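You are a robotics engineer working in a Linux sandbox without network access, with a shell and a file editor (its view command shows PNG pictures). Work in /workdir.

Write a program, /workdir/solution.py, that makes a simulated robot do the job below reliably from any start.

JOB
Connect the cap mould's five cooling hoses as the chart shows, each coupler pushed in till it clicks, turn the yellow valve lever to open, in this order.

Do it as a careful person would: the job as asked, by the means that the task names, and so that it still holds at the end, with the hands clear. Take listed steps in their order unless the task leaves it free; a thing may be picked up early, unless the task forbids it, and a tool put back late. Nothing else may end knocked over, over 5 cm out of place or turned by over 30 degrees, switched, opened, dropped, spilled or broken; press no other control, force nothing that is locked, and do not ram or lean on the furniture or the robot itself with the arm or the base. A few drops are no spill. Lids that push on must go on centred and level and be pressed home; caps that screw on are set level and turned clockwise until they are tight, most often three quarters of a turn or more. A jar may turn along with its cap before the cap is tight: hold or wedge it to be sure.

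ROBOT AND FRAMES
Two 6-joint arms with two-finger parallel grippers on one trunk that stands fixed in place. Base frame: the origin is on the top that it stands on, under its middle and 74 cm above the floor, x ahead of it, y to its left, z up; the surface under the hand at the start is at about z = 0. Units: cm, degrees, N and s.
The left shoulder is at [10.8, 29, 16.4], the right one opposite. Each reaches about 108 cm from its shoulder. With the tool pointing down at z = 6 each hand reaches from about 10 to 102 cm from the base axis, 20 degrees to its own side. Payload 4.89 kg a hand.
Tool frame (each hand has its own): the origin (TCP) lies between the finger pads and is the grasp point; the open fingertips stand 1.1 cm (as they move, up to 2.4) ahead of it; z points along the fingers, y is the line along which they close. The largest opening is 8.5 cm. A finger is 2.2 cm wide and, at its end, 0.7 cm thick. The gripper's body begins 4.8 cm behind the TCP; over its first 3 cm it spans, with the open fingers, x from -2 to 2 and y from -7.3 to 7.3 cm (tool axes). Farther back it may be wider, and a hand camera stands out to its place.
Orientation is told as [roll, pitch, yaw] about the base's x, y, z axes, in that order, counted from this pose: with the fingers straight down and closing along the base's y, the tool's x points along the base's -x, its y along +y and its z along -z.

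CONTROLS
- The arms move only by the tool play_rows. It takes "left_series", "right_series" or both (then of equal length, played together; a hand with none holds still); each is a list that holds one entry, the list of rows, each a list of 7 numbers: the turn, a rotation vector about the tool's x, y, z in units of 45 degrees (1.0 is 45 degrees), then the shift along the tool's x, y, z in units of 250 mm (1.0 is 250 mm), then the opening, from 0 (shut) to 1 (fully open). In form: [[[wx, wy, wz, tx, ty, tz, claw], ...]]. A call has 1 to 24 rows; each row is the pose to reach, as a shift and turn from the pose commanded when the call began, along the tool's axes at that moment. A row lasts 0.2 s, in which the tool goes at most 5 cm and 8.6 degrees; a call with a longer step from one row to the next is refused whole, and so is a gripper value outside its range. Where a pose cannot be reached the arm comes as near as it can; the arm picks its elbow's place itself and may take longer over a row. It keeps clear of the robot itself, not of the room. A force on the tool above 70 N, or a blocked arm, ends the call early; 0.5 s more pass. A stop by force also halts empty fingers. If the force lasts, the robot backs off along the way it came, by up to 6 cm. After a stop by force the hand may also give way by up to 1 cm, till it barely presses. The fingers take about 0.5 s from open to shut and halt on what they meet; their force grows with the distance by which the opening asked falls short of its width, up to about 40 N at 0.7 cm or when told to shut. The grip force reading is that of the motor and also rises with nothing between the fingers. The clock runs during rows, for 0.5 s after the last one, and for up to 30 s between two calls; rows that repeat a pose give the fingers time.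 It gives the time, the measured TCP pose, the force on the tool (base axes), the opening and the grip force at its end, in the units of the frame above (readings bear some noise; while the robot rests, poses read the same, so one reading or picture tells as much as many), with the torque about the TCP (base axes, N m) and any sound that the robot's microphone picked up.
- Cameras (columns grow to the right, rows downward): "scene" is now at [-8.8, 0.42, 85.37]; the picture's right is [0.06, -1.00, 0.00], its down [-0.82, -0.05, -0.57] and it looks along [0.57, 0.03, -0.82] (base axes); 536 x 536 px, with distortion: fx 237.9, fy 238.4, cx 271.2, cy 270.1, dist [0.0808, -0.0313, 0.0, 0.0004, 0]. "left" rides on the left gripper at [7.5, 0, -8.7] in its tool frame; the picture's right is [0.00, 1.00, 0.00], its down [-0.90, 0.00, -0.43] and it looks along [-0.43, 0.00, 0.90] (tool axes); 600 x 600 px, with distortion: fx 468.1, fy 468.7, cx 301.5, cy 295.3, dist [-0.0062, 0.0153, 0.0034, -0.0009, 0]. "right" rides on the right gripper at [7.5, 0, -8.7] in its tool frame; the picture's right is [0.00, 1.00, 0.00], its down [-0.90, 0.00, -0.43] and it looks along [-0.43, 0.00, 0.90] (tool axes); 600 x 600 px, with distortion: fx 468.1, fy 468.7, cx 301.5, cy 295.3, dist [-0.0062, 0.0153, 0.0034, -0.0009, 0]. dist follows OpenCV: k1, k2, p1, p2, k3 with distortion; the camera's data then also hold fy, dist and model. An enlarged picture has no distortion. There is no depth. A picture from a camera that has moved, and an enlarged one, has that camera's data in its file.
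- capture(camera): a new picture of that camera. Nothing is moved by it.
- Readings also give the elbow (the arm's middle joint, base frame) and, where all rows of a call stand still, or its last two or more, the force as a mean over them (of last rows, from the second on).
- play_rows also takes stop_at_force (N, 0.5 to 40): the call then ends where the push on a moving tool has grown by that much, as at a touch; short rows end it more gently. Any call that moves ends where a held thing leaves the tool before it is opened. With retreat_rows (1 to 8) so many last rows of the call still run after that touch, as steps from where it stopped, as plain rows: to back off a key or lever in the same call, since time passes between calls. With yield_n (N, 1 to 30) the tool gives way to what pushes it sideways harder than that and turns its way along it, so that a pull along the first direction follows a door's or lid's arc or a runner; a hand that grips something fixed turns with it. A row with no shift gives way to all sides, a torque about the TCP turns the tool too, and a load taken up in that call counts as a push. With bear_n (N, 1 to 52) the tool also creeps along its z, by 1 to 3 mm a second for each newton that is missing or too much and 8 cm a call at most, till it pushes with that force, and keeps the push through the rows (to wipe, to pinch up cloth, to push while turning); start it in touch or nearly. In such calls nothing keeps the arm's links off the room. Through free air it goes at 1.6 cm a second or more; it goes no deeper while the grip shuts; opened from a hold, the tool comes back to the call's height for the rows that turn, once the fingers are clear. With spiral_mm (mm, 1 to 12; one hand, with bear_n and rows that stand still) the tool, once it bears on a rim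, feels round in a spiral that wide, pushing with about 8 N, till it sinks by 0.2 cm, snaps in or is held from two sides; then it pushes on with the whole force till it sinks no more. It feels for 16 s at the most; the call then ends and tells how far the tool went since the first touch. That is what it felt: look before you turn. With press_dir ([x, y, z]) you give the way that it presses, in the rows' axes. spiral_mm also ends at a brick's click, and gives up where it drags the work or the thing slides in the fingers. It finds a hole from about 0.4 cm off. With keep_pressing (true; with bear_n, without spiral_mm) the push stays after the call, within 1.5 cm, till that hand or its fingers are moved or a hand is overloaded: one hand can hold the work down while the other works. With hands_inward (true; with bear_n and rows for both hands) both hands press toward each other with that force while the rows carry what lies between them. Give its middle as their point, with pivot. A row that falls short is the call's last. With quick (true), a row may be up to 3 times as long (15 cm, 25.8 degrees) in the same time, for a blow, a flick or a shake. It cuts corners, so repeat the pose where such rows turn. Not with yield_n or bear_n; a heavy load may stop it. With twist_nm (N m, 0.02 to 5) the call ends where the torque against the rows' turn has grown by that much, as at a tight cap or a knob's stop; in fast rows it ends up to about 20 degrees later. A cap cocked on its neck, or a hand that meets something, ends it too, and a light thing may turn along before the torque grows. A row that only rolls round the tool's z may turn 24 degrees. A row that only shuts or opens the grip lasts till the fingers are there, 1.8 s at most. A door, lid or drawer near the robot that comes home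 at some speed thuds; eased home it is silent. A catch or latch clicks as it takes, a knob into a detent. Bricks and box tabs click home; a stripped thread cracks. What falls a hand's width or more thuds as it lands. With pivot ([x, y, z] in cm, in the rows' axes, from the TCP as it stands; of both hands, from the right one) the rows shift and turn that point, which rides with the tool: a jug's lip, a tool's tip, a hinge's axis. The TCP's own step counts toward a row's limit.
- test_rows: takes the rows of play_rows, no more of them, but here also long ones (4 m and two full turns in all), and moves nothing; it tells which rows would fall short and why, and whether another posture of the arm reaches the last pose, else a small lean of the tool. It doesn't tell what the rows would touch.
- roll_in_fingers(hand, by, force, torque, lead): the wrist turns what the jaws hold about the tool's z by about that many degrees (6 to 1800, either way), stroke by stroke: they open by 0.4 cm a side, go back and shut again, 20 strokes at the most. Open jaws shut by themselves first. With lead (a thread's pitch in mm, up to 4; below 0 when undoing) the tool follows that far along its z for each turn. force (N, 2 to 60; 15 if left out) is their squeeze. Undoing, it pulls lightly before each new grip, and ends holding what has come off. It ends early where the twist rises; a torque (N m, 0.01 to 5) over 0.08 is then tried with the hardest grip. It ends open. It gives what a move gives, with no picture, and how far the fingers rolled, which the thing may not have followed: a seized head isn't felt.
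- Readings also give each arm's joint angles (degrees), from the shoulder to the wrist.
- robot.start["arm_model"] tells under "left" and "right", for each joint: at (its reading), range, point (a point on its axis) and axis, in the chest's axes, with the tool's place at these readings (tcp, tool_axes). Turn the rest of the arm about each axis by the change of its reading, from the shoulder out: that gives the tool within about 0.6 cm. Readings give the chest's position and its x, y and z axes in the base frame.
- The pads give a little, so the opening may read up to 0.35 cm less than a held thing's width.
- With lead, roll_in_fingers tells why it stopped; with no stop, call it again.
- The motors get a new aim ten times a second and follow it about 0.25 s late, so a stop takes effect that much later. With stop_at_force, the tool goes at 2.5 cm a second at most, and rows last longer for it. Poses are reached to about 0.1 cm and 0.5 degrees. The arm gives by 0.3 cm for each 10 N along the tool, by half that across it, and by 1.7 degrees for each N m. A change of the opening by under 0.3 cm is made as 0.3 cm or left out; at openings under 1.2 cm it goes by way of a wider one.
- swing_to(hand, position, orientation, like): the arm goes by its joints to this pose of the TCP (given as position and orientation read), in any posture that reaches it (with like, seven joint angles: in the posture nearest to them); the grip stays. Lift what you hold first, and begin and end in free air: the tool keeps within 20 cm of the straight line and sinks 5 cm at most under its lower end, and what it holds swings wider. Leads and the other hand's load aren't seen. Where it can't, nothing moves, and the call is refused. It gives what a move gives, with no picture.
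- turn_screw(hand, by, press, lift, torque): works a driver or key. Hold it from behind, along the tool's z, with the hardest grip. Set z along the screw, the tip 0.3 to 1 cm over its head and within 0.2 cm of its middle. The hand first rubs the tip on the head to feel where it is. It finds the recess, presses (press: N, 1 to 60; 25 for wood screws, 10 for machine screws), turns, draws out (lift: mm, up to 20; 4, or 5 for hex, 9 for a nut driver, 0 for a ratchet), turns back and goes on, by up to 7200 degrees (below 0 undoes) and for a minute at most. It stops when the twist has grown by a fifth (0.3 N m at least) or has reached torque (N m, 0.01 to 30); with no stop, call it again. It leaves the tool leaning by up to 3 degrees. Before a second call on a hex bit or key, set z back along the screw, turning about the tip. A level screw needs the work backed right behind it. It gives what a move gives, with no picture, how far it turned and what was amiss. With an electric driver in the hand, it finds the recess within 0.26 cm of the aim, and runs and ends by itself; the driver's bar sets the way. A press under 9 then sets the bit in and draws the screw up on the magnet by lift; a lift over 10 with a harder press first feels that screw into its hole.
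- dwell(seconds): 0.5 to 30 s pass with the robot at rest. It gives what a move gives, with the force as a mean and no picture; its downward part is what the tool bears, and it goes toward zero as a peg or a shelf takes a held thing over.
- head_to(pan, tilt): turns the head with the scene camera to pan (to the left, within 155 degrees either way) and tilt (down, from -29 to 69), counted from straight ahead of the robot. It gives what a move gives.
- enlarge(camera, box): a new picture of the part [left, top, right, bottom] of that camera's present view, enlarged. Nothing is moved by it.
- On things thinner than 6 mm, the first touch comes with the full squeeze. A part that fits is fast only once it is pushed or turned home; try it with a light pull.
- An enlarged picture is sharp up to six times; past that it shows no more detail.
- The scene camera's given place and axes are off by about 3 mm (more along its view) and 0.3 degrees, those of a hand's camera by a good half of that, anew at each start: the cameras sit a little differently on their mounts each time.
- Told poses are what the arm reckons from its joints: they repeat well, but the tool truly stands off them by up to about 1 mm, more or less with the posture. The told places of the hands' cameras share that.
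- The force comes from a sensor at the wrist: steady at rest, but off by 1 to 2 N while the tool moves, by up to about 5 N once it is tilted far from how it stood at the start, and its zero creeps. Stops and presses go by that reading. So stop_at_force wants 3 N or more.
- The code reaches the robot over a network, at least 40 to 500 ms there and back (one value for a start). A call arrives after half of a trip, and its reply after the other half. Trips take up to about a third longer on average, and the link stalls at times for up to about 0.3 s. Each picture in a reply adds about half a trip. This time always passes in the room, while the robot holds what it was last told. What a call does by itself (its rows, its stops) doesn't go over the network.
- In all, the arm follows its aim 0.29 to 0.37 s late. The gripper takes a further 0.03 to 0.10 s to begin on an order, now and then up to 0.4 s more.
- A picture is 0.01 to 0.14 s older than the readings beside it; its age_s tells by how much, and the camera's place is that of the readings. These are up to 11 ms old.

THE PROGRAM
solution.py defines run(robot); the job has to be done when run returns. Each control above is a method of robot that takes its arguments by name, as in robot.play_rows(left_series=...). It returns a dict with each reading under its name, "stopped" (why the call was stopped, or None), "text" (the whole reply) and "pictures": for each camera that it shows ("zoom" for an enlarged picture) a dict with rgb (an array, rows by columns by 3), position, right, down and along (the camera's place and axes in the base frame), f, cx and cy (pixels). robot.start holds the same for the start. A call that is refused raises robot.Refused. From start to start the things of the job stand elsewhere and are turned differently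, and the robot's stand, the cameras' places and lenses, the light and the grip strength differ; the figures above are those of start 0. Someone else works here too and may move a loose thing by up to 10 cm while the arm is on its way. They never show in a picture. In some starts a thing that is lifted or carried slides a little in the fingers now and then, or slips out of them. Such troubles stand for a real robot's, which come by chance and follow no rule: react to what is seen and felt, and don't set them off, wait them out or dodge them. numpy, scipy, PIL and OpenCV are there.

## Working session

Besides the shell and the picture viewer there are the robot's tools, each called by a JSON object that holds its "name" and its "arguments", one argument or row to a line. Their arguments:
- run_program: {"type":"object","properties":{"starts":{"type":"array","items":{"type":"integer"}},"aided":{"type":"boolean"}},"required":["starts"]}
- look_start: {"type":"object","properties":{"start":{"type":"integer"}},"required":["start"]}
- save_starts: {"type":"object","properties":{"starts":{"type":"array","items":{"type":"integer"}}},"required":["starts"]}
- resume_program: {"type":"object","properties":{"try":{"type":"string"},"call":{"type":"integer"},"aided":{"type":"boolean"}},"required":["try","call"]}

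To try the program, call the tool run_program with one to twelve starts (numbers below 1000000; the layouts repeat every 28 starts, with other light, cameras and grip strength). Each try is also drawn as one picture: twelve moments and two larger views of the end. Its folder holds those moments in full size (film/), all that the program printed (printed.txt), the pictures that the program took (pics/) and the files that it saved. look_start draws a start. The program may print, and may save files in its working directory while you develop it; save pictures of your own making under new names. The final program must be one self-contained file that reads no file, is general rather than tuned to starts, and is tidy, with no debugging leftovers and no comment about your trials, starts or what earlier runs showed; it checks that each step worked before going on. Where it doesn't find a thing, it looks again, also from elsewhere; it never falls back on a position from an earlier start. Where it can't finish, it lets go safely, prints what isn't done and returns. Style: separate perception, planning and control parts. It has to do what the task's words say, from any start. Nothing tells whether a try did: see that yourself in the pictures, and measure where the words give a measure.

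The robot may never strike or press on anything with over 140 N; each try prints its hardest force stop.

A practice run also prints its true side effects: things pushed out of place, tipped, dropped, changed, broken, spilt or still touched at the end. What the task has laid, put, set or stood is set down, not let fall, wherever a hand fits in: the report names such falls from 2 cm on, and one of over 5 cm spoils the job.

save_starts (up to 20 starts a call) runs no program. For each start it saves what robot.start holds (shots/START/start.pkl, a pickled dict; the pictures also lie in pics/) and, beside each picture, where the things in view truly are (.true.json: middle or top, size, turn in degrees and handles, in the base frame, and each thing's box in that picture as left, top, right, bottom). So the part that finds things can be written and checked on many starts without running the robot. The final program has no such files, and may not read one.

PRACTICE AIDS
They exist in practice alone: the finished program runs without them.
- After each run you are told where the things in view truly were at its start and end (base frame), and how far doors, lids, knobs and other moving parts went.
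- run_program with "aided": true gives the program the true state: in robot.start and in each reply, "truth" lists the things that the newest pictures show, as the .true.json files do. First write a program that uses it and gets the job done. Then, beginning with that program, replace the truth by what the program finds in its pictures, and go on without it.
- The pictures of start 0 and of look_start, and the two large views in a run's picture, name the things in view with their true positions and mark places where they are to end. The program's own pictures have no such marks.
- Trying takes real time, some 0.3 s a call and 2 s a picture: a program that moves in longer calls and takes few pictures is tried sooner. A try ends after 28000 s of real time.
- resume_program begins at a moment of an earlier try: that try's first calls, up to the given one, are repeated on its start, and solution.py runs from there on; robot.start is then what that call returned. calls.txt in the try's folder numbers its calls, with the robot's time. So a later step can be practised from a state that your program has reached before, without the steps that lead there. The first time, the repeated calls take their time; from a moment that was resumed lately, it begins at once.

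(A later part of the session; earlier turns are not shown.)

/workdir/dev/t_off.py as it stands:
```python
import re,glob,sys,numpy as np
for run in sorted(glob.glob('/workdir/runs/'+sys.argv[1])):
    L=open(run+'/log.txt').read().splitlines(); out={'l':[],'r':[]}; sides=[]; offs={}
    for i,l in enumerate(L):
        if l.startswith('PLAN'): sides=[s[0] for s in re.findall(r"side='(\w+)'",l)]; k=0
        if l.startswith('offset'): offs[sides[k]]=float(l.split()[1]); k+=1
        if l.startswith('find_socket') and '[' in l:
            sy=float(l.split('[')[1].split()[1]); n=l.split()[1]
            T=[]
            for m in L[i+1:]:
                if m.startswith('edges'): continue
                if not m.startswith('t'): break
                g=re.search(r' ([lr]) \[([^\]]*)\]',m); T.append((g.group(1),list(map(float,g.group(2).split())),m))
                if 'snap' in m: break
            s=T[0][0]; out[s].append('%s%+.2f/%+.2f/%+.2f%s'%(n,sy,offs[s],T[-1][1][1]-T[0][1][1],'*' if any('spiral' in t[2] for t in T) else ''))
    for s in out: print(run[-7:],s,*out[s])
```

```bash
cd /workdir && sed -n 1,360p src/c_planning.py
```

```text
# ======================================================================================
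# Planning
# ======================================================================================
# A pose is [x, y, z, yaw, tilt, roll]: tilt leans the hand toward its camera, roll leans it
# sideways. A route is a list of waypoints {side: pose}; a hand that isn't named stays.

PARK = {side: np.array([45.0, 35.0 * sign, 50.0, 0.0, 0.0, 0.0]) for side, sign in SIDES.items()}
FULL_OPENING = 8.5
JAW_GAP = 3.0
GRIP_STATION = -0.95
HOVER = 7.0
TRAVEL_HEIGHT, CARRY_HEIGHT, WAIT_HEIGHT, HANG_HEIGHT = 24.0, 17.0, 8.5, 35.0
READY_GAP, SEATED_GAP = 2.2, SHOULDER - NOSE_TIP
ENTERED, OVERTRAVEL = 0.5, 1.8
HAND_SPACING = 19.25
SPAN = HOSE_LENGTH - 2 * COLLAR_BACK
HANG_BACK, HANG_DROP = 17.7, 26.5
POST = (((-8, -3, 0), (7.2, 3, 11.5)), ((-5.5, -5.5, 0), (5.5, 5.5, 2)), ((-14, -4, 0), (1, 4, 90)))
ROOM = (MOULD, MOULD_PINS, SUPPLY, RETURN, LEVER, PIPEWORK, BRACKETS, CHART, BACK_WALL, SIDE_WALL)


def rotation(poses):
    """The tool's axes, as columns."""
    poses = np.asarray(poses, float)
    angles = np.stack([poses[..., 3], poses[..., 5], -poses[..., 4]], axis=-1)
    return Rotation.from_euler("ZXY", angles, degrees=True).as_matrix() @ FINGERS_DOWN


def shifted(pose, shift):
    return pose + np.append(shift, [0, 0, 0])


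def backed_off(pose, distance):
    return shifted(pose, -distance * rotation(pose)[:, 2])


def at_height(pose, height):
    return shifted(pose, (height - pose[2]) * UP)


def spread(start, route, step, turn):
    """Both hands' poses along a route, at most a step and a turn apart."""
    now, poses = dict(start), []
    for waypoint in route:
        goal = {**now, **waypoint}
        count = int(np.ceil(max(max(length(goal[s][:3] - now[s][:3]) / step,
                                    length(goal[s][3:] - now[s][3:]) / turn, 1) for s in now)))
        poses += [{s: now[s] + (goal[s] - now[s]) * k / count for s in now} for k in range(1, count + 1)]
        now = goal
    return poses


# ---- the robot's shape ---------------------------------------------------------------

def fingertip_reach(opening):
    return np.sqrt(33.06 - (opening / 2 - 0.55) ** 2) - 3.3


def hand_points(opening):
    """Points on the gripper's hull, in the tool's frame."""
    half, tip = opening / 2, fingertip_reach(opening)
    finger = [(half + out, tip - back) for out, back in
              ((0.05, 0), (0.7, 0), (0.05, 1), (1.0, 1), (1.4, 2), (1.9, 3), (2.6, 4), (3.2, 5.1))]
    between = [(half / 3, tip - back) for back in (0.5, 1.5, 2.5, 3.5, 4.5)]
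    points = [(x, sign * y, z) for x in (-1.1, -0.37, 0.37, 1.1) for sign in (-1, 1) for y, z in finger + between]
    points += [(x, sign * y, z) for x in (-1.35, 1.35) for sign in (-1, 1)
               for y, z in ((5.4, -4.8), (6.3, -5.9), (6.75, -7.1), (5.5, -8.5))]
    points += [(x, sign * y, z) for x in (-2, 2) for sign in (-1, 1) for y, z in ((half + 1.5, -2), (2, -4.8))]
    points += [(*(3.75 * direction(angle)[:2]), z) for angle in range(0, 360, 30) for z in (-8, -12)]
    return np.array(points, float)


HAND = hand_points(JAW_GAP)


def arm_shape(side, poses):
    """Spheres that cover an arm at poses (n, 6), and whether it can take each of them."""
    mirror = np.array([1, SIDES[side], 1])
    poses = np.asarray(poses, float) * np.append(mirror, [SIDES[side], 1, SIDES[side]])
    axes, tcp = rotation(poses), poses[:, :3]
    base = np.broadcast_to([6.0, 42.0, 16.4], tcp.shape)
    wrist = tcp - 24.2 * axes[..., 2]
    radius = length((wrist - base)[:, :2])
    swing = heading_of(wrist - base) + np.degrees(np.arcsin(np.minimum(1, 13.4 / radius)))
    outward, inward = direction(swing), direction(swing - 90)
    knuckle = wrist - 10 * unit(np.cross(inward, axes[..., 2]))
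    forearm_end = knuckle - 12.7 * inward
    out, high = np.sum((knuckle - base) * outward, axis=1), knuckle[:, 2] - base[:, 2]
    stretch = np.hypot(out, high)
    lean = np.arctan2(out, high) - np.arccos(np.clip((42.5 ** 2 + stretch ** 2 - 39.2 ** 2) / (85 * stretch), -1, 1))
    upper = np.sin(lean)[:, None] * outward + np.cos(lean)[:, None] * UP
    elbow, shoulder = base + 42.5 * upper, base + 13.8 * inward
    camera = tcp + axes @ [7.5, 0, -9.5]
    lens = camera - shoulder
    lens_gap = length(lens - np.clip(np.sum(lens * upper, axis=1), 0, 42.5)[:, None] * upper)
    able = ((radius > 15) & (stretch > 15.8) & (stretch < 79) & (np.degrees(lean) > -44) & (lens_gap > 11.3)
            & (np.abs(poses[:, 3] - swing) < 168))
    links = ((base - 10 * UP, base, 7.0, 2), (base, shoulder, 7.0, 3), (shoulder, shoulder + 42.5 * upper, 5.6, 8),
             (elbow + 2 * inward, elbow + 14.5 * inward, 5.9, 3), (elbow + 0.7 * inward, forearm_end, 4.3, 8),
             (forearm_end, knuckle, 4.6, 3), (knuckle, wrist, 4.6, 3), (wrist, tcp - 12 * axes[..., 2], 4.0, 4), (camera, camera, 3.0, 1))
    centres = [np.linspace(first, last, count, axis=1) for first, last, _, count in links]
    radii = [np.full(count, size) for _, _, size, count in links]
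    centres.append(tcp[:, None] + HAND @ axes.swapaxes(1, 2))
    radii.append(np.zeros(len(HAND)))
    return np.concatenate(centres, axis=1) * mirror, np.concatenate(radii), able


def box_distance(points, boxes):
    low, high = np.array(boxes, float).swapaxes(0, 1)
    outside = np.maximum(low - points[..., None, :], points[..., None, :] - high)
    return (length(np.maximum(outside, 0)) + np.minimum(outside.max(axis=-1), 0)).min(axis=-1)


def room_gaps(fixture, centres, radii):
    """The distance of each of an arm's spheres from the room and from the robot's post."""
    return np.minimum(box_distance(fixture.local(centres), ROOM), box_distance(centres, POST)) - radii


def arm_fits(fixture, side, poses, margin):
    centres, radii, able = arm_shape(side, poses)
    return bool(able.all() and room_gaps(fixture, centres, radii).min() >= margin)


def route_fits(fixture, start, route):
    """Whether both arms can follow a route, clear of the room and of each other.

    A part that is too near already at the start only has to come no nearer.
    """
    def clear(gaps, margin):
        return bool(np.all(gaps >= np.minimum(margin, gaps[0] - 0.1)))

    poses = [start] + spread(start, route, 4.0, 15.0)
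    centres = {}
    for side in SIDES:
        centres[side], radii, able = arm_shape(side, [pose[side] for pose in poses])
        if any(side in waypoint for waypoint in route):
            if np.any(able[:-1] & ~able[1:]) or not (able[-1] and clear(room_gaps(fixture, centres[side], radii), 0.25)):
                return False
    bulky = (radii > 0) | (np.arange(len(radii)) % 3 == 0)
    radii = np.maximum(radii[bulky], 1.0)
    return clear(length(centres["left"][:, bulky, None] - centres["right"][:, None, bulky]) - radii[:, None] - radii, 1.0)


def first_fitting(fixture, start, routes):
    return next((route for route in routes if route_fits(fixture, start, route)), None)


# ---- grips ---------------------------------------------------------------------------

@dataclass(frozen=True)
class Grip:
    """A way to hold a coupler: the camera rides over the hose or, if backward, over the nose.

    A station behind the collar grips the hose instead.
    """
    side: str
    tilt: float
    backward: bool = False
    station: float = GRIP_STATION

    def on_coupler(self):
        return self.station > COLLAR_BACK

    def width(self):
        return 2 * (BODY_RADIUS if self.on_coupler() else HOSE_RADIUS)

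    def unwind(self, heading):
        """The count of a heading that keeps the wrist within its range."""
        sign, half_turn = SIDES[self.side], 180 * self.backward
        return sign * (wrap(sign * (heading + half_turn) + 35) - 35) - half_turn

    def depth(self):
        """How far ahead of the TCP the coupler lies when the fingertips just reach the bench."""
        tilt = np.radians(abs(self.tilt))
        return fingertip_reach(2 * BODY_RADIUS) - (BODY_RADIUS - 0.04 - 1.1 * np.sin(tilt)) / np.cos(tilt)

    def pose(self, centre, heading, roll=0.0):
        pose = np.array([*(centre + self.station * direction(heading)), heading + 180 * self.backward, self.tilt, roll])
        return backed_off(pose, self.depth())

    def taking(self, coupler, roll=0.0):
        return self.pose(coupler.centre, self.unwind(coupler.heading), roll)

    def pinch(self, pose):
        """The point on the coupler's axis that lies between the pads."""
        return backed_off(pose, -self.depth())[:3]

    def carried(self, pose):
        """The centre, axis and upward direction of the coupler in a hand at this pose."""
        axes = rotation(pose)
        tilt = np.radians(self.tilt)
        axis = axes @ [-np.cos(tilt), 0, np.sin(tilt)] * (-1 if self.backward else 1)
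        upward = axes @ [-np.sin(tilt), 0, -np.cos(tilt)]
        return self.pinch(pose) - self.station * axis, axis, upward


PLUG_TILTS = (10.0, 6.0)
PLUG_ROLLS = (0.0, 12.0, 22.0)
MOVING_GRIPS = ((10.0, False), (0.0, False), (10.0, True), (22.0, False), (-12.0, False), (22.0, True), (-12.0, True))


def handles(hose):
    """Groups of places to grip a loose hose: its couplers, then toward its middle, then off centre.

    A place is a station with the coupler as it would lie if the hose ran straight from there.
    """
    yield [(GRIP_STATION, end) for end in hose.ends]
    for offsets, distance in itertools.product(((0.0,), (-0.7, 0.7)), range(3, len(hose.line) // 2 + 1)):
        station, places = COLLAR_BACK - distance, []
        for line, offset in itertools.product((hose.line, hose.line[::-1]), offsets):
            heading = heading_of(line[distance - 3] - line[distance + 3])
            centre = place_points([-station, offset, BODY_RADIUS], [*line[distance, :2], heading])[0]
            places.append((station, Coupler(centre, heading, hose.colour)))
        yield places


@dataclass
class Hold:
    """One hand's part in a plan: the coupler that it takes, and the socket, if any, for it.

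    roll: how far the hand leans sideways at a socket.
    """
    grip: Grip
    coupler: Coupler
    socket: str = None
    roll: float = 0.0

    def spot(self):
        return self.coupler.at(self.grip.station)

    def taking(self):
        return self.grip.taking(self.coupler, self.roll if self.coupler.socket else 0.0)

    def facing(self, fixture, gap):
        """The pose with the coupler's nose that far in front of its socket."""
        return self.grip.pose(fixture.socket(self.socket, NOSE_TIP + gap), fixture.yaw, self.roll)


@dataclass
class Plan:
    """An action: the hands come in by the approach, take their holds and follow the route."""
    kind: str
    hose: Hose
    holds: list
    route: list
    approach: list = None
    rehearsal: list = None


def end_of(start, route):
    return {side: pose for waypoint in [start] + route for side, pose in waypoint.items()}


def detours(side, pose):
    """A pose, and poses farther from the arm's base, where the elbow doesn't swing back as much."""
    outward = unit((pose[:3] - [6, 42 * SIDES[side], 0]) * [1, 1, 0])
    ways = (direction(0.0), outward, direction(-70.0 * SIDES[side]))
    shifts = [distance * way for distance in (8, 16, 24) for way in ways]
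    return [pose] + [shifted(pose, shift) for shift in shifts]


def transit(fixture, start, side, goal):
    """A route for one empty hand between the parked pose and a pose over the bench, or None."""
    low = min(goal, start[side], key=lambda pose: pose[2])
    return first_fitting(fixture, start, ([{side: at_height(via, max(height, low[2]))}, {side: goal}]
                                          for via in detours(side, low) for height in (TRAVEL_HEIGHT, 14.0)))


def withdrawal(fixture, start, side):
    """A route that draws an open hand back from its work and parks it, or None."""
    for distance in (HOVER, 4.5, 2.0, 0.0):
        back = [{side: backed_off(start[side], distance)}]
        way = route_fits(fixture, start, back) and transit(fixture, end_of(start, back), side, PARK[side])
        if way:
            return back + way
    return None


def ready_route(hold, fixture):
    ready = hold.facing(fixture, READY_GAP)
    return [{hold.grip.side: shifted(ready, (WAIT_HEIGHT - SOCKET_HEIGHT) * UP)}, {hold.grip.side: ready}]


def work_out(plan, fixture):
    """Adds the approach to a plan, and all that the hands will do in it; False if it doesn't fit."""
    taking = {hold.grip.side: hold.taking() for hold in plan.holds}
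    hovering = {side: backed_off(pose, HOVER) for side, pose in taking.items()}
    if not route_fits(fixture, {**PARK, **hovering}, [taking] + plan.route):
        return False
    plan.approach = []
    for side in sorted(hovering, reverse=True):
        way = transit(fixture, end_of(PARK, plan.approach), side, hovering[side])
        if way is None:
            return False
        plan.approach += way
    route = plan.approach + [taking] + plan.route
    for hold in plan.holds:
        side = hold.grip.side
        steps = ready_route(hold, fixture) + [{side: hold.facing(fixture, SEATED_GAP)}] if hold.socket else []
        way = route_fits(fixture, end_of(PARK, route), steps) and withdrawal(fixture, end_of(PARK, route + steps), side)
        if not way:
            return False
        route += steps + way
    plan.rehearsal = route
    return True


# ---- how a hose bends ----------------------------------------------------------------

def arc_chord(arc, turn):
    return arc * np.sinc(turn / 360.0)


def bend_route(holds, fixture, heights):
    """Lifts a hose by both couplers, bends it to a U and brings it over the first socket."""
    first = holds[0]
    left, right = sorted(holds, key=lambda hold: hold.grip.side)
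    arc = HOSE_LENGTH - 0.6
    headings = np.array([hold.grip.unwind(hold.coupler.heading) for hold in (left, right)])
    collars = np.array([hold.coupler.at(COLLAR_BACK) for hold in (left, right)])
    across = direction(fixture.yaw + 90)
    goal = (fixture.socket(first.socket, NOSE_TIP + READY_GAP - COLLAR_BACK)
            - SIDES[first.grip.side] * HAND_SPACING / 2 * across)
    chord_heading = heading_of(collars[0] - collars[1])
    slack = min(0.0, length(collars[0] - collars[1]) - arc_chord(arc, 180 - headings[0] + headings[1]))
    route = []
    for share, height in zip(np.linspace(0, 1, len(heights)), heights):
        now = headings + (fixture.yaw - headings) * share
        chord = (arc_chord(arc, 180 - now[0] + now[1]) + (1 - share) * slack
                 + share * (HAND_SPACING - arc_chord(arc, 180)))
        half = chord / 2 * direction(chord_heading + (fixture.yaw + 90 - chord_heading) * share)
        middle = (collars.mean(axis=0) * (1 - share) + goal * share) * [1, 1, 0] + height * UP
        route.append({hold.grip.side: hold.grip.pose(middle + sign * half - COLLAR_BACK * direction(heading),
                                                     heading, share * first.roll)
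                      for hold, heading, sign in zip((left, right), now, (1, -1))})
    return route + [{side: shifted(pose, (WAIT_HEIGHT - heights[-1]) * UP) for side, pose in route[-1].items()}]


def tethered_end(fixture, socket, turn, height):
    """Where the free coupler is when a hose curves away from its socket by a turn."""
    collar = fixture.socket(socket, SHOULDER - COLLAR_BACK) * [1, 1, 0] + height * UP
    back = fixture.yaw + 180
    return collar + arc_chord(HOSE_LENGTH - 0.8, turn) * direction(back + turn / 2) - COLLAR_BACK * direction(back + turn)


def swing_route(hold, fixture, anchor):
    """Lifts the free coupler of a hose whose other one is seated, and curves it round to its socket."""
    way = np.sign(SOCKETS[anchor] - SOCKETS[hold.socket])
    turn = wrap(hold.coupler.heading - fixture.yaw - 180)
    if abs(hold.grip.unwind(hold.coupler.heading) - (fixture.yaw + turn - 180 * way)) > 1:
        return None
    error = (hold.coupler.centre - tethered_end(fixture, anchor, turn, 0)) * [1, 1, 0]
    goal = fixture.socket(hold.socket, NOSE_TIP + READY_GAP) - tethered_end(fixture, anchor, 180 * way, SOCKET_HEIGHT)
    route = []
    for share in np.linspace(0, 1, 6):
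        now = turn + (180 * way - turn) * share
        centre = tethered_end(fixture, anchor, now, WAIT_HEIGHT) + (1 - share) ** 2 * error + share ** 3 * goal
        route.append({hold.grip.side: hold.grip.pose(centre, fixture.yaw + now - 180 * way, share * hold.roll)})
    return route
```

```bash
cd /workdir && sed -n 361,700p src/c_planning.py; cat src/z_debug.py
```

```text
def unswing_route(hold, fixture, anchor, turn):
    """Takes the free coupler from over its socket back to the bench, where the hose curves by a turn."""
    way = np.sign(SOCKETS[anchor] - SOCKETS[hold.socket])
    steps = [(now, WAIT_HEIGHT) for now in np.linspace(180, turn, 4)] + [(turn, BODY_RADIUS)]
    return [{hold.grip.side: hold.grip.pose(tethered_end(fixture, anchor, way * now, height),
                                            fixture.yaw + way * (now - 180))} for now, height in steps]


def hang_route(fixture, start, side):
    """Lifts what a hand holds till the hose hangs free, as straight up as the arm can; or None."""
    lifts = (shifted(start[side], 5 * UP), backed_off(start[side], HOVER))
    return first_fitting(fixture, start, ([{side: lift}, {side: at_height(via, HANG_HEIGHT + 2)}]
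                                          for lift in lifts if route_fits(fixture, start, [{side: lift}])
                                          for via in detours(side, lift)))


def lay_route(grip, goal):
    """Lays a hanging hose down straight, with the coupler next to the hand at goal."""
    leading = GRIP_STATION - grip.station
    drop, shortening = HANG_DROP - leading, SPAN - HANG_BACK - 0.8 * leading
    route = []
    for height in (HANG_HEIGHT, *(drop * np.array([1.0, 0.75, 0.53, 0.3, 0.11, 0.0]))):
        share = min(1.0, height / drop)
        back = shortening * share ** 1.6 + 2.5 * share ** 0.5
        route.append({grip.side: grip.pose(goal.at(-back) + height * UP, grip.unwind(goal.heading))})
    return route


def loop_of(fixture, link):
    """The hose as it will lie once a link is made."""
    colour, left, right = link
    radius = min((SOCKETS[left] - SOCKETS[right]) / 2, HOSE_LENGTH / np.pi)
    leg = HOSE_LENGTH / 2 - np.pi * radius / 2
    run = np.linspace(-HOSE_LENGTH / 2, HOSE_LENGTH / 2, 31)
    angle = np.clip(run / radius, -np.pi / 2, np.pi / 2)
    out = SHOULDER - COLLAR_BACK + leg + radius * np.cos(angle) - np.abs(run - radius * angle)
    line = np.c_[-out, (SOCKETS[left] + SOCKETS[right]) / 2 - radius * np.sin(angle), np.full(31, 2.5)]
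    return Hose(colour, fixture.world(line), [seated_coupler(fixture, name, colour) for name in (left, right)])


def seated_coupler(fixture, socket, colour):
    return Coupler(fixture.socket(socket, SHOULDER), fixture.yaw, colour, socket)


class Clutter:
    """The hoses that fingers have to stay clear of."""

    def __init__(self, hoses):
        outlines = [outline_of(hose) for hose in hoses] + [(np.full((1, 3), 500.0), np.zeros(1))]
        self.points = np.vstack([points for points, _ in outlines])
        self.radii = np.concatenate([radii for _, radii in outlines])
        self.plan = cKDTree(self.points[:, :2])

    def gap(self, pose):
        near = self.plan.query_ball_point(pose[:2], 10.0)
        if not near:
            return 10.0
        hand = pose[:3] + HAND @ rotation(pose).T
        return float(np.min(cKDTree(hand).query(self.points[near])[0] - self.radii[near]))

    def distance(self, points):
        return self.plan.query(points[..., :2])[0]


# ---- choosing an action --------------------------------------------------------------

class Planner:
    """Proposes actions for the bench as last surveyed, the best first."""

    def __init__(self, fixture, links, hoses, history):
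        self.fixture, self.hoses, self.history = fixture, hoses, history
        used = {end.socket for hose in hoses for end in hose.plugged()}
        self.links = links
        self.loops = [hose for hose in hoses if hose.plugged()]
        self.open_links = sorted((link for link in links if not used & set(link[1:])),
                                 key=lambda link: SOCKETS[link[1]] - SOCKETS[link[2]])
        self.loose = sorted((hose for hose in hoses if not hose.plugged() and self.link_for(hose)),
                            key=lambda hose: -fixture.local(hose.line)[:, 0].mean())
        self.half_done = [hose for hose in hoses if len(hose.plugged()) == 1
                          and not used >= set(self.link_at(hose.plugged()[0].socket)[1:])]

    def link_for(self, hose):
        if hose.plugged():
            return self.link_at(hose.plugged()[0].socket)
        return next((link for link in self.open_links if link[0] == hose.colour), None)

    def link_at(self, socket):
        return next(link for link in self.links if socket in link[1:])

    def others(self, hose):
        return [other for other in self.hoses if other is not hose]

    def proposals(self):
        """Hoses that a loop would shut in go first, and the middle loop, which shuts in most, last."""
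        ease = {hose: self.ease(hose, self.loops) for hose in self.loose}
        threats = {hose: [] if self.history.stalled() else self.endangered_by(hose, ease) for hose in self.loose}
        awkward = [hose for hose in self.loose if not ease[hose] and not self.history.laid_last(hose)]
        harmless = [hose for hose in self.loose if not threats[hose]]
        outer = [hose for hose in harmless if hose.colour != "black"]
        endangered = [hose for hose in self.loose if any(hose in others for others in threats.values())]
        stages = ((self.finishes, self.half_done), (self.unpluggings, self.half_done),
                  (self.relocations, awkward), (self.connections, outer),
                  (self.connections, [hose for hose in harmless if hose in endangered or self.history.laid_last(hose)]),
                  (self.relocations, endangered), (self.relocations, outer), (self.connections, harmless),
                  (self.relocations, harmless), (self.connections, self.loose), (self.relocations, self.loose),
                  (self.clearances, self.loose))
        done = set()
        for make, hoses in stages:
            for hose in sorted(hoses, key=lambda h: sum(other not in self.loops for other in h.below)):
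                if (make, hose) not in done:
                    done.add((make, hose))
                    yield from (plan for plan in make(hose)
                                if self.history.tries(plan) < 2 and work_out(plan, self.fixture))

    def can_take(self, hold, clutter, margin=0.0):
        """Whether a hold has room. With a margin below zero the fingers may nudge other hoses."""
        pose = hold.taking()
        return (clutter.gap(pose) >= 0.25 + margin
                and arm_fits(self.fixture, hold.grip.side, [pose, backed_off(pose, HOVER)], 0.6 + max(margin, 0.0)))

    def moving_holds(self, places, clutter, margin=0.0):
        """Holds by which one hand can lift a hose from one of some places."""
        for (tilt, backward), (station, coupler) in itertools.product(MOVING_GRIPS, places):
            across = coupler.at(station)[1]
            for side in sorted(SIDES, key=lambda s: -SIDES[s] * across):
                hold = Hold(Grip(side, tilt, backward, station), coupler)
                if (SIDES[side] * across > -16 and self.can_take(hold, clutter, margin)
                        and hang_route(self.fixture, {**PARK, side: hold.taking()}, side)):
                    yield hold

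    def ease(self, hose, loops):
        """How well a hose could be moved to a lane if it lay alone among some loops.

        2 if by a coupler, 1 if only by its length, else 0.
        """
        alone, clutter = Planner(self.fixture, self.links, loops + [hose], self.history), Clutter(loops)
        hold = next((hold for places in handles(hose) for hold in self.moving_holds(places, clutter, 0.6)), None)
        return 1 + hold.grip.on_coupler() if hold and alone.link_for(hose) and any(alone.lanes(hose)) else 0

    def endangered_by(self, hose, ease):
        """The hoses that would be harder to move once this one is connected."""
        loops = self.loops + [loop_of(self.fixture, self.link_for(hose))]
        return [other for other in self.loose if other is not hose and self.ease(other, loops) < ease[other]]

    def lies_level(self, hose, coupler):
        """Whether a coupler rests on the bench, with no other hose under its neck."""
        line = hose.line if coupler is hose.ends[0] else hose.line[::-1]
        neck = np.vstack([line[:5], coupler.centre, coupler.at(NOSE_TIP)])
        lying = [other for other in self.others(hose) if other not in hose.below]
        return Clutter(lying).distance(neck).min() > 0.7

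    def plug_holds(self, side, coupler, socket, clutter):
        """Holds by which a hand can take a coupler and seat it, the most upright first."""
        for roll, tilt in itertools.product(PLUG_ROLLS, PLUG_TILTS):
            hold = Hold(Grip(side, tilt), coupler, socket, SIDES[side] * roll)
            poses = [hold.facing(self.fixture, gap) for gap in (READY_GAP + 0.7, SEATED_GAP)]
            if arm_fits(self.fixture, side, poses, 0.25) and self.can_take(hold, clutter):
                yield hold

    def connections(self, hose):
        if len(hose.ends) < 2 or (hose.below and not self.history.laid_last(hose)):
            return
        left, right = sorted(hose.ends, key=lambda end: -end.centre[1])
        askew = [heading_of(left.centre - right.centre) - 90, left.heading - 90, right.heading + 90]
        if np.max(np.abs(wrap(np.array(askew)))) <= 55 and all(self.lies_level(hose, end) for end in hose.ends):
            yield from self.two_handed(hose, left, right, Clutter(self.others(hose)))

    def two_handed(self, hose, left, right, clutter):
        _, left_socket, right_socket = self.link_for(hose)
        choices = [list(itertools.islice(self.plug_holds(side, coupler, socket, clutter), 2))
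                   for side, coupler, socket in (("left", left, left_socket), ("right", right, right_socket))]
        in_front = max(self.fixture.local(end.centre)[0] for end in (left, right)) < -4
        profiles = [[WAIT_HEIGHT] * 5] * bool(in_front) + [[CARRY_HEIGHT] * 5]
        for pair, heights in itertools.product(itertools.product(*choices), profiles):
            holds = sorted(pair, key=lambda hold: -abs(SOCKETS[hold.socket]))
            for order in (holds, holds[::-1]):
                yield Plan("connect", hose, order, bend_route(order, self.fixture, heights))

    def finishes(self, hose):
        anchor = hose.plugged()[0].socket
        socket = next(name for name in self.link_at(anchor)[1:] if name != anchor)
        clutter = Clutter(self.others(hose))
        for coupler, side in itertools.product(hose.loose(), SIDES):
            for hold in self.plug_holds(side, coupler, socket, clutter):
                route = swing_route(hold, self.fixture, anchor)
                if route:
                    yield Plan("finish", hose, [hold], route)

    def lanes(self, hose):
        """Straight places for a hose in which both hands can take it, as (left, right) couplers."""
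        clutter = Clutter(self.others(hose))
        loops = Clutter([loop for loop in self.loops if loop is not hose])
        lanes = grid(np.arange(11, self.fixture.x - 7, 1.25), around(25, 2.5), 90 + around(30, 7.5))
        ends = place_points(grid([SPAN / 2, -SPAN / 2], [0], [BODY_RADIUS]), lanes)
        stations = np.arange(-14, 14.1, 1.0)
        body = place_points(grid(stations, [0], [0]), lanes)
        necks = place_points(grid(np.r_[SPAN / 2 + around(2, 1), -SPAN / 2 + around(2, 1)], [0], [0]), lanes)
        bases = np.array([[6.0, 42.0], [6.0, -42.0]])
        room = np.minimum.reduce([clutter.distance(necks).min(axis=1) - 3,
                                  3 * (clutter.distance(body[:, np.abs(stations) > 9.5]).min(axis=1) - 1.2),
                                  length(ends[..., :2] - bases).min(axis=1) - 22,
                                  -self.fixture.local(ends)[..., 0].max(axis=1) - 7.5,
                                  ends[..., 0].min(axis=1) - 9,
                                  length(body[..., :2]).min(axis=1) - 8])
        crossed = (clutter.distance(body) < 1.2) * np.where(np.abs(stations) > 8, 1.0, 0.35)
        merit = (np.minimum(room, 3.5) - 0.5 * crossed.sum(axis=1) - 0.3 * (loops.distance(body) < 1.5).sum(axis=1)
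                 - np.abs(lanes[:, 2] - 90) / 40 - np.abs(lanes[:, 1]) / 40)
        for index in np.argsort(-np.where(room > 0, merit, -np.inf))[:min(200, np.sum(room > 0))]:
            pair = [Coupler(ends[index, k], wrap(lanes[index, 2] + 180 * k), hose.colour) for k in (0, 1)]
            if (all(self.can_take(Hold(Grip(side, PLUG_TILTS[0]), replace(end, centre=end.at(1.0))), clutter, 0.3)
                    for side, end in zip(SIDES, pair))
                    and any(work_out(plan, self.fixture)
                            for plan in itertools.islice(self.two_handed(hose, *pair, clutter), 4))):
                yield pair

    def sidings(self, hose):
        """Free places beside the fixture, out of the way of all lanes."""
        clutter = Clutter(self.hoses)
        for across, heading in itertools.product((41, -41, 48, -48), (0.0, 20.0, -20.0)):
            frame = [SPAN / 2 + 24, self.fixture.y + across, heading]
            line = place_points(grid(np.linspace(SPAN / 2, -SPAN / 2, 25), [0], [BODY_RADIUS]), frame)
            if clutter.distance(line).min() > 4 and box_distance(self.fixture.local(line), ROOM).min() > 4:
                yield [Coupler(line[0], heading, hose.colour), Coupler(line[-1], wrap(heading + 180), hose.colour)]

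    def lay_routes(self, grip, start, lane):
        """Ways to lay a held hose into a lane, the least turn of the hand first."""
        lift = hang_route(self.fixture, start, grip.side)
        for goal in sorted(lane, key=lambda end: abs(grip.taking(end)[3] - start[grip.side][3])):
            if lift and arm_fits(self.fixture, grip.side, [grip.taking(goal)], 0.6):
                yield lift + lay_route(grip, goal)

    def lays(self, hose, holds, lanes):
        for lane, hold in itertools.product(lanes, holds):
            side, lift = hold.grip.side, []
            if hold.coupler.socket:
                lift = [{side: shifted(hold.taking(), (SEATED_GAP - READY_GAP) * direction(self.fixture.yaw))}]
            for route in self.lay_routes(hold.grip, end_of({**PARK, side: hold.taking()}, lift), lane):
                yield Plan("lay", hose, [hold], lift + route)

    def moves(self, hose, lanes, margin):
        clutter = Clutter(self.others(hose))
        choices = (list(itertools.islice(self.moving_holds(places, clutter, margin), 4)) for places in handles(hose))
        for holds in itertools.islice(filter(None, choices), 6 if lanes else 0):
            yield from self.lays(hose, holds, lanes)

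    def relocations(self, hose):
        """Plans to lay a loose hose where both hands can take it."""
        return self.moves(hose, list(itertools.islice(self.lanes(hose), 8)), 0.0)

    def clearances(self, hose):
        """Plans for a crowded bench: the fingers may nudge, and a hose may be laid aside."""
        lanes = list(itertools.islice(self.lanes(hose), 4)) or list(self.sidings(hose))
        return itertools.chain.from_iterable(self.moves(hose, lanes, margin) for margin in (0.0, -0.2, -0.4))

    def unpluggings(self, hose):
        """Plans to start afresh with a hose whose free coupler can't be brought to its socket."""
        seated, clutter = hose.plugged()[0], Clutter(self.others(hose))
        holds = [replace(hold, socket=None) for side in SIDES
                 for hold in itertools.islice(self.plug_holds(side, seated, seated.socket, clutter), 2)]
        return self.lays(hose, holds, itertools.islice(self.lanes(hose), 8))

    def set_down_routes(self, hose, hold, start, anchor):
        """Ways to put down the one coupler that is still held; anchor: the socket of the other, if any."""
        if anchor:
            clutter = Clutter(self.others(hose))
            routes = [unswing_route(hold, self.fixture, anchor, turn) for turn in (80, 70, 90, 60, 100, 45, 110, 120)]
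            routes.sort(key=lambda route: clutter.gap(route[-1][hold.grip.side]) < 0.5)
        else:
            routes = (route for lane in itertools.islice(self.lanes(hose), 8)
                      for route in self.lay_routes(hold.grip, start, lane))
        return (route for route in routes if route_fits(self.fixture, start, route))


class History:
    """What has been tried since a link was last made, so that the planner doesn't go round in circles."""

    def __init__(self):
        self.plans = []

    def stalled(self):
        return len(self.plans) >= 3

    def tries(self, plan):
        return sum((old.kind, old.hose.colour) == (plan.kind, plan.hose.colour)
                   and all(any(length(hold.spot() - other.spot()) < 1.5 for other in old.holds) for hold in plan.holds)
                   for old in self.plans)

    def laid_last(self, hose):
        """Whether this is the hose that the last action laid down, and so lies on top."""
        if not self.plans or self.plans[-1].kind != "lay" or self.plans[-1].hose.colour != hose.colour:
            return False
        (pose,) = self.plans[-1].route[-1].values()
        centre, _, _ = self.plans[-1].holds[0].grip.carried(pose)
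        return any(length(end.centre - centre) < 2.5 for end in hose.ends)


def inspection_route(fixture, start, side):
    """A route to where a hand's camera sees the four outer sockets on its side, or None."""
    for across, (standoff, height, tilt) in itertools.product((18.6, 21.0), ((7, 19, 25), (5, 15, 16), (3, 13, 8))):
        pose = np.array([*fixture.world([-standoff, SIDES[side] * across, height]), fixture.yaw, tilt, 0.0])
        route = arm_fits(fixture, side, [pose], 0.8) and transit(fixture, start, side, pose)
        if route:
            return route
    return None


def lookout_route(fixture, start, side):
    """A route to where a hand's camera sees the bench between the post and its arm's base, or None."""
    sign = SIDES[side]
    routes = ([{side: np.array([x, 10.0 * sign, height, 90.0 * sign, 0.0, 0.0])}] for x in (22, 26) for height in (42, 34))
    return first_fitting(fixture, start, routes)


def lever_pose(fixture, angle):
    """The pose that holds the lever's handle when it is turned by an angle."""
    heading = fixture.yaw + 90 + angle
    handle = fixture.world([*LEVER_PIVOT, LEVER_TOP + 0.4]) + 5.4 * direction(heading)
    return np.array([*handle, heading - 180, 0.0, 0.0])




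# ------------------------------------------------------------------ development only
import time as _time
np.set_printoptions(precision=2, suppress=True)
_LOG = open("log.txt", "w")
def _log(*a):
    print(*a, file=_LOG, flush=True)
def _wrap(owner, name, show):
    old = getattr(owner, name) if not isinstance(owner, dict) else owner[name]
    def new(*a, **k):
        out = old(*a, **k)
        show(out, *a, **k)
        return out
    if isinstance(owner, dict): owner[name] = new
    else: setattr(owner, name, new)
def _play(out, self, base, poses, sides, **o):
    r = self.reply
    extra = [l for l in r["text"].splitlines() if not l.startswith(("left_", "right_", "time_s", "chest", "head "))]
    _log("t%.1f n%d" % (r["time_s"], len(poses)), o or "", *["%s %s F%s T%s op%.2f" % (s[0], self.pose[s], np.array(r[s + "_force"]), np.array(r[s + "_torque"]), r[s + "_opening"]) for s in sorted(sides)], [e[:230] for e in extra] or "")
_wrap(Arms, "play", _play)
_wrap(Arms, "can_follow", lambda out, *a: _log("can_follow", out))
_wrap(globals(), "fit_sockets", lambda out, *a: _log("fit_sockets", out))
_wrap(globals(), "socket_offset", lambda out, v, f, n: _log("find_socket", n, None if out is None else np.array([0, out, 0])))
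_wrap(globals(), "held_offset", lambda out, *a: _log("offset %.2f" % out))
_wrap(globals(), "lever_angle", lambda out, *a: _log("lever", out))
_wrap(globals(), "fit_lying_coupler", lambda out, v, c, h, reach, swing: swing < 90 and _log("hover", out[0].centre - c, "%.1f" % wrap(out[0].heading - h), out[0].colour, "%.2f" % out[1]))
_wrap(globals(), "find_hoses", lambda out, b, seated, links: _log("SURVEY", b.fixture, *["\n   %s %s below %s" % (h.colour, [e.socket or "(%.1f,%.1f,%.0f)" % (e.centre[0], e.centre[1], e.heading) for e in h.ends], [o.colour for o in h.below]) for h in out]))
_old_carry_out = Job.carry_out
def _carry_out(self, plan):
    _log("PLAN", plan.kind, plan.hose.colour, [(h.grip, h.socket, h.roll) for h in plan.holds], plan.route[-1])
    return _old_carry_out(self, plan)
Job.carry_out = _carry_out
```

{"name": "run_program", "arguments": {
  "starts": [0,6,45]
}}

```text
start 0: the program ran to its end; ended at 736 s after 339 calls; force stops 0; side effects: none; picture: runs/016_start0/film.png
truly, at the start (base frame, cm): blue hose middle [41.9, 23.5, 0.5]; blue hose coupler middle [44.0, 40.8, 0.9], turned 173.0 degrees; blue hose coupler middle [40.0, 6.2, 0.9], turned -7.0 degrees; blue hose middle [36.7, 31.9, 0.5]; blue hose coupler middle [37.3, 49.3, 0.9], turned 178.0 degrees; blue hose coupler middle [36.3, 14.5, 0.9], turned -2.0 degrees; red hose middle [40.5, -20.2, 0.5]; red hose coupler middle [38.0, -3.0, 0.9], turned 8.0 degrees; red hose coupler middle [42.3, -37.5, 0.9], turned -175.0 degrees; red hose middle [31.5, -10.7, 0.5]; red hose coupler middle [34.8, 6.4, 0.9], turned -11.0 degrees; red hose coupler middle [28.0, -27.8, 0.9], turned 169.0 degrees; black hose middle [17.3, 9.4, 0.5]; black hose coupler middle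 [23.3, 25.8, 0.9], turned -20.0 degrees; black hose coupler middle [11.2, -6.9, 0.9], turned 160.0 degrees; yellow valve lever middle [49.0, 29.6, 12.6], turned to 0.0 degrees (shut 0.0, open 90.0)
truly, at the end (base frame, cm): blue hose middle [36.8, 19.1, 3.7]; blue hose coupler middle [45.0, 28.7, 4.0], turned 92.0 degrees; blue hose coupler middle [45.0, 9.5, 4.0], turned 88.0 degrees; blue hose middle [35.9, 19.2, 3.0]; blue hose coupler middle [44.9, 24.3, 4.0], turned 83.0 degrees; blue hose coupler middle [45.0, 14.0, 4.0], turned 92.0 degrees; red hose middle [35.9, -18.1, 3.0]; red hose coupler middle [45.0, -23.3, 4.0], turned -87.0 degrees; red hose coupler middle [45.0, -13.0, 4.0], turned -92.0 degrees; red hose middle [36.8, -18.1, 3.7]; red hose coupler middle [45.0, -27.7, 4.0], turned -90.0 degrees; red hose coupler middle [45.0, -8.5, 4.0], turned -92.0 degrees; black hose middle [35.8, 0.5, 3.3]; black hose coupler middle [45.0, 5.0, 4.0], turned 88.0 degrees; black hose coupler middle [45.0, -4.0, 4.0], turned 91.0 degrees; yellow valve lever middle [45.9, 26.5, 12.6], turned to 90.0 degrees (shut 0.0, open 90.0)
truly, parts that move: yellow valve lever turns from 0 (shut) to 90 (open) degrees: 0 at the start, 0 to 90 on the way, 90 at the end
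Chart: blue A-2, blue B-1, black 3-4, red 5-D, red 6-C
connect red C 6
FAULT drop second
  setback: the left hand lost its hold
lay red
connect blue B 1
lay blue
connect blue A 2
FAULT drop first
  setback: the left hand lost its hold
connect blue A 2
lay red
FAULT drop in lay
  setback: the left hand lost its hold
connect red C 6
FAULT drop both
  setback: the right hand lost its hold
lay red
connect red C 6
  setback: the left hand fell short
lay red
connect red D 5
FAULT loosen
  setback: the right hand lost its hold
connect red D 5
FAULT hide black
FAULT hide black
lay black
connect black 3 4
The valve is open.

start 6: the program ran to its end; ended at 892 s after 378 calls; force stops 0; side effects: none; picture: runs/016_start6/film.png
truly, at the start (base frame, cm): blue hose middle [29.2, 22.1, 0.5]; blue hose coupler middle [31.2, 39.4, 0.9], turned 174.0 degrees; blue hose coupler middle [27.3, 4.8, 0.9], turned -6.0 degrees; blue hose middle [19.6, 26.1, 0.5]; blue hose coupler middle [20.3, 8.7, 0.9], turned 2.0 degrees; red hose middle [32.6, -17.4, 0.5]; red hose coupler middle [33.3, 0.0, 0.9], turned -3.0 degrees; red hose coupler middle [31.7, -34.8, 0.9], turned 177.0 degrees; red hose middle [11.2, -14.0, 0.5]; red hose coupler middle [12.2, 3.4, 0.9], turned -3.0 degrees; red hose coupler middle [10.1, -31.4, 0.9], turned 177.0 degrees; black hose middle [13.8, 5.0, 0.5]; black hose coupler middle [11.6, 22.2, 0.9], turned 7.0 degrees; black hose coupler middle [15.8, -12.3, 0.9], turned -173.0 degrees; yellow valve lever middle [39.0, 29.6, 12.6], turned to 0.0 degrees (shut 0.0, open 90.0)
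truly, at the end (base frame, cm): blue hose middle [25.8, 19.2, 3.3]; blue hose coupler middle [35.0, 14.0, 4.0], turned 52.0 degrees; blue hose coupler middle [35.0, 24.3, 4.0], turned 99.0 degrees; blue hose middle [26.8, 19.1, 4.0]; blue hose coupler middle [35.0, 28.7, 4.0], turned -90.0 degrees; blue hose coupler middle [35.0, 9.5, 4.0], turned -90.0 degrees; red hose middle [25.8, -18.0, 3.3]; red hose coupler middle [35.0, -23.3, 4.0], turned -86.0 degrees; red hose coupler middle [35.0, -12.9, 4.0], turned -93.0 degrees; red hose middle [26.7, -18.1, 4.1]; red hose coupler middle [35.0, -8.5, 4.0], turned -89.0 degrees; red hose coupler middle [35.0, -27.7, 4.0], turned -92.0 degrees; black hose middle [25.7, 0.6, 3.9]; black hose coupler middle [35.0, -4.0, 4.0], turned 96.0 degrees; black hose coupler middle [35.0, 5.0, 4.0], turned 86.0 degrees; yellow valve lever middle [35.9, 26.5, 12.6], turned to 90.0 degrees (shut 0.0, open 90.0)
truly, parts that move: yellow valve lever turns from 0 (shut) to 90 (open) degrees: 0 at the start, 0 to 90 on the way, 90 at the end
Chart: blue A-2, blue B-1, black 3-4, red 5-D, red 6-C
lay red
connect red C 6
FAULT drop second
  setback: the left hand lost its hold
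lay red
connect red C 6
lay blue
connect blue B 1
FAULT drop first
  setback: the left hand lost its hold
FAULT drop in lay
  setback while setting down: the right hand lost its hold
lay blue
connect blue B 1
lay black
lay black
connect black 3 4
FAULT drop both
  setback: the left hand lost its hold
lay blue
connect blue A 2
lay red
connect red D 5
FAULT loosen
  setback: the right hand lost its hold
connect red D 5
FAULT hide black
FAULT hide black
lay black
connect black 3 4
The valve is open.

start 45: the program ran to its end; ended at 673 s after 330 calls; force stops 0; side effects: none; picture: runs/016_start45/film.png
truly, at the start (base frame, cm): blue hose middle [38.9, 32.0, 0.5]; blue hose coupler middle [39.8, 49.4, 0.9], turned 177.0 degrees; blue hose coupler middle [38.1, 14.6, 0.9], turned -3.0 degrees; blue hose middle [30.9, 29.6, 0.5]; blue hose coupler middle [29.0, 46.9, 0.9], turned -174.0 degrees; blue hose coupler middle [32.9, 12.3, 0.9], turned 6.0 degrees; red hose middle [37.2, -17.4, 0.5]; red hose coupler middle [37.1, 0.0, 0.9], turned 0.0 degrees; red hose coupler middle [37.1, -34.8, 0.9], turned 180.0 degrees; red hose middle [22.7, -12.9, 0.5]; red hose coupler middle [19.9, 4.3, 0.9], turned 9.0 degrees; red hose coupler middle [25.3, -30.1, 0.9], turned -171.0 degrees; black hose middle [18.1, 11.4, 0.5]; black hose coupler middle [17.2, -6.0, 0.9], turned 177.0 degrees; yellow valve lever middle [49.0, 34.6, 12.6], turned to 0.0 degrees (shut 0.0, open 90.0)
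truly, at the end (base frame, cm): blue hose middle [35.9, 24.1, 3.0]; blue hose coupler middle [45.0, 29.3, 4.0], turned 87.0 degrees; blue hose coupler middle [44.9, 18.9, 4.0], turned 95.0 degrees; blue hose middle [36.8, 24.1, 3.7]; blue hose coupler middle [45.0, 33.7, 4.0], turned -90.0 degrees; blue hose coupler middle [45.0, 14.5, 4.0], turned -90.0 degrees; red hose middle [35.8, -13.1, 3.0]; red hose coupler middle [45.0, -8.0, 4.0], turned -90.0 degrees; red hose coupler middle [45.0, -18.3, 4.0], turned -91.0 degrees; red hose middle [36.8, -13.1, 3.7]; red hose coupler middle [45.0, -22.7, 4.0], turned -90.0 degrees; red hose coupler middle [45.0, -3.5, 4.0], turned -90.0 degrees; black hose middle [35.7, 5.4, 3.3]; black hose coupler middle [45.0, 10.0, 4.0], turned -89.0 degrees; black hose coupler middle [45.0, 1.0, 4.0], turned -91.0 degrees; yellow valve lever middle [45.9, 31.5, 12.6], turned to 89.6 degrees (shut 0.0, open 90.0)
truly, parts that move: yellow valve lever turns from 0 (shut) to 90 (open) degrees: 0 at the start, 0 to 89.6 on the way, 89.6 at the end
Chart: blue A-2, blue B-1, black 3-4, red 5-D, red 6-C
connect blue B 1
FAULT drop second
  setback: the right hand lost its hold
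finish blue 1
connect red C 6
FAULT drop first
  setback: the left hand lost its hold
lay red
connect red C 6
lay blue
connect blue A 2
FAULT drop both
  setback: the left hand lost its hold
lay blue
connect blue A 2
lay red
FAULT drop in lay
  setback: the right hand lost its hold
lay red
connect red D 5
FAULT loosen
  setback: the right hand lost its hold
connect red D 5
FAULT hide black
FAULT hide black
lay black
connect black 3 4
The valve is open.
```

```bash
cd /workdir && grep -n "fall\|short\|stopped\|blocked" runs/016_start0/log.txt | grep -v "as was asked" | cut -c1-400 | head; grep -n "PLAN\|SURVEY" runs/016_start0/log.txt | cut -c1-250; python3 dev/t_off.py '016_*'
```

```text
8:SURVEY Fixture(x=np.float64(46.14674982089693), y=np.float64(0.5406031721909926), yaw=np.float64(-0.2681024646375177)) 
15:PLAN connect red [(Grip(side='right', tilt=10.0, backward=False, station=-0.95), 'C', -0.0), (Grip(side='left', tilt=10.0, backward=False, station=-0.95), '6', 0.0)] {'left': array([40.27, -3.93, 10.23, -0.27, 10.  ,  0.  ]), 'right': array([ 40.1
39:SURVEY Fixture(x=np.float64(46.14674982089693), y=np.float64(0.5406031721909926), yaw=np.float64(-0.2681024646375177)) 
46:PLAN lay red [(Grip(side='left', tilt=10.0, backward=False, station=-0.95), None, 0.0)] {'left': array([28.93, 18.09,  2.63, 75.  , 10.  ,  0.  ])}
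56:SURVEY Fixture(x=np.float64(46.14674982089693), y=np.float64(0.5406031721909926), yaw=np.float64(-0.2681024646375177)) 
63:PLAN connect blue [(Grip(side='left', tilt=10.0, backward=False, station=-0.95), 'B', 0.0), (Grip(side='right', tilt=10.0, backward=False, station=-0.95), '1', -0.0)] {'left': array([40.4 , 24.32, 10.23, -0.27, 10.  ,  0.  ]), 'right': array([40.3
88:SURVEY Fixture(x=np.float64(46.14674982089693), y=np.float64(0.5406031721909926), yaw=np.float64(-0.2681024646375177)) 
95:PLAN lay blue [(Grip(side='left', tilt=10.0, backward=False, station=-0.95), None, 0.0)] {'left': array([34.75,  3.64,  2.63, 90.  , 10.  ,  0.  ])}
106:SURVEY Fixture(x=np.float64(46.14674982089693), y=np.float64(0.5406031721909926), yaw=np.float64(-0.2681024646375177)) 
113:PLAN connect blue [(Grip(side='left', tilt=10.0, backward=False, station=-0.95), 'A', 0.0), (Grip(side='right', tilt=10.0, backward=False, station=-0.95), '2', -0.0)] {'left': array([40.42, 28.82, 10.23, -0.27, 10.  ,  0.  ]), 'right': array([40.
134:SURVEY Fixture(x=np.float64(46.14674982089693), y=np.float64(0.5406031721909926), yaw=np.float64(-0.2681024646375177)) 
141:PLAN connect blue [(Grip(side='left', tilt=10.0, backward=False, station=-0.95), 'A', 0.0), (Grip(side='right', tilt=10.0, backward=False, station=-0.95), '2', -0.0)] {'left': array([40.42, 28.82, 10.23, -0.27, 10.  ,  0.  ]), 'right': array([40.
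166:SURVEY Fixture(x=np.float64(46.14674982089693), y=np.float64(0.5406031721909926), yaw=np.float64(-0.2681024646375177)) 
173:PLAN lay red [(Grip(side='left', tilt=10.0, backward=False, station=-5.4), None, 0.0)] {'left': array([32.25, -0.81,  2.63, 90.  , 10.  ,  0.  ])}
185:SURVEY Fixture(x=np.float64(46.14674982089693), y=np.float64(0.5406031721909926), yaw=np.float64(-0.2681024646375177)) 
192:PLAN connect red [(Grip(side='right', tilt=10.0, backward=False, station=-0.95), 'C', -0.0), (Grip(side='left', tilt=10.0, backward=False, station=-0.95), '6', 0.0)] {'left': array([40.27, -3.93, 10.23, -0.27, 10.  ,  0.  ]), 'right': array([ 40.
211:SURVEY Fixture(x=np.float64(46.14674982089693), y=np.float64(0.5406031721909926), yaw=np.float64(-0.2681024646375177)) 
218:PLAN lay red [(Grip(side='right', tilt=22.0, backward=False, station=-0.95), None, 0.0)] {'right': array([31.  ,  3.22,  2.71, 90.  , 22.  ,  0.  ])}
229:SURVEY Fixture(x=np.float64(46.14674982089693), y=np.float64(0.5406031721909926), yaw=np.float64(-0.2681024646375177)) 
236:PLAN connect red [(Grip(side='right', tilt=10.0, backward=False, station=-0.95), 'C', -0.0), (Grip(side='left', tilt=10.0, backward=False, station=-0.95), '6', 0.0)] {'left': array([40.27, -3.93, 10.23, -0.27, 10.  ,  0.  ]), 'right': array([ 40.
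261:SURVEY Fixture(x=np.float64(46.14674982089693), y=np.float64(0.5406031721909926), yaw=np.float64(-0.2681024646375177)) 
268:PLAN lay red [(Grip(side='left', tilt=10.0, backward=False, station=-0.95), None, 0.0)] {'left': array([28.5 ,  3.64,  2.63, 90.  , 10.  ,  0.  ])}
279:SURVEY Fixture(x=np.float64(46.14674982089693), y=np.float64(0.5406031721909926), yaw=np.float64(-0.2681024646375177)) 
286:PLAN connect red [(Grip(side='right', tilt=10.0, backward=False, station=-0.95), 'D', -0.0), (Grip(side='left', tilt=10.0, backward=False, station=-0.95), '5', 0.0)] {'left': array([40.25, -8.43, 10.23, -0.27, 10.  ,  0.  ]), 'right': array([ 40.
307:SURVEY Fixture(x=np.float64(46.14674982089693), y=np.float64(0.5406031721909926), yaw=np.float64(-0.2681024646375177)) 
314:PLAN connect red [(Grip(side='right', tilt=10.0, backward=False, station=-0.95), 'D', -0.0), (Grip(side='left', tilt=10.0, backward=False, station=-0.95), '5', 0.0)] {'left': array([40.25, -8.43, 10.23, -0.27, 10.  ,  0.  ]), 'right': array([ 40.
339:SURVEY Fixture(x=np.float64(46.14674982089693), y=np.float64(0.5406031721909926), yaw=np.float64(-0.2681024646375177)) 
345:SURVEY Fixture(x=np.float64(46.14674982089693), y=np.float64(0.5406031721909926), yaw=np.float64(-0.2681024646375177)) 
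353:SURVEY Fixture(x=np.float64(46.14674982089693), y=np.float64(0.5406031721909926), yaw=np.float64(-0.2681024646375177)) 
362:PLAN lay black [(Grip(side='left', tilt=10.0, backward=False, station=-0.95), None, 0.0)] {'left': array([17.25, 16.14,  2.63, 90.  , 10.  ,  0.  ])}
373:SURVEY Fixture(x=np.float64(46.14674982089693), y=np.float64(0.5406031721909926), yaw=np.float64(-0.2681024646375177)) 
380:PLAN connect black [(Grip(side='left', tilt=10.0, backward=False, station=-0.95), '3', 0.0), (Grip(side='right', tilt=10.0, backward=False, station=-0.95), '4', -0.0)] {'left': array([40.31,  5.07, 10.23, -0.27, 10.  ,  0.  ]), 'right': array([ 4
405:SURVEY Fixture(x=np.float64(46.14674982089693), y=np.float64(0.5406031721909926), yaw=np.float64(-0.2681024646375177)) 
_start0 l B+0.03/-0.01/-0.12 A+0.03/+0.01/-0.11 6+0.05/+0.02/-0.12 5+0.07/-0.02/-0.10 3+0.07/+0.01/-0.11
_start0 r C-0.08/-0.03/+0.04 1-0.05/-0.01/-0.03 2-0.05/-0.01/+0.05 C-0.02/+0.02/-0.08 D-0.02/+0.01/-0.02 4-0.07/+0.01/+0.02
start45 l B+0.00/+0.07/-0.04 1-0.00/-0.03/-0.14 6+0.01/+0.02/-0.07 A+0.00/+0.03/-0.09 5+0.01/+0.04/-0.02 3+0.02/+0.07/-0.06
start45 r C-0.09/-0.05/-0.05 C-0.07/+0.02/-0.09 2-0.05/+0.01/-0.01 D-0.09/-0.00/+0.03 4-0.08/+0.01/-0.03
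_start6 l 6+0.06/+0.04/+0.10 B+0.03/+0.06/+0.13 A+0.01/+0.05/+0.07 5+0.07/+0.07/+0.01 3+0.05/+0.03/+0.04
_start6 r C+0.04/-0.03/-0.02 C+0.03/+0.00/+0.00 1+0.00/-0.02/-0.05 2-0.00/-0.01/+0.06 D+0.05/-0.02/+0.03 4+0.01/-0.02/+0.01
```

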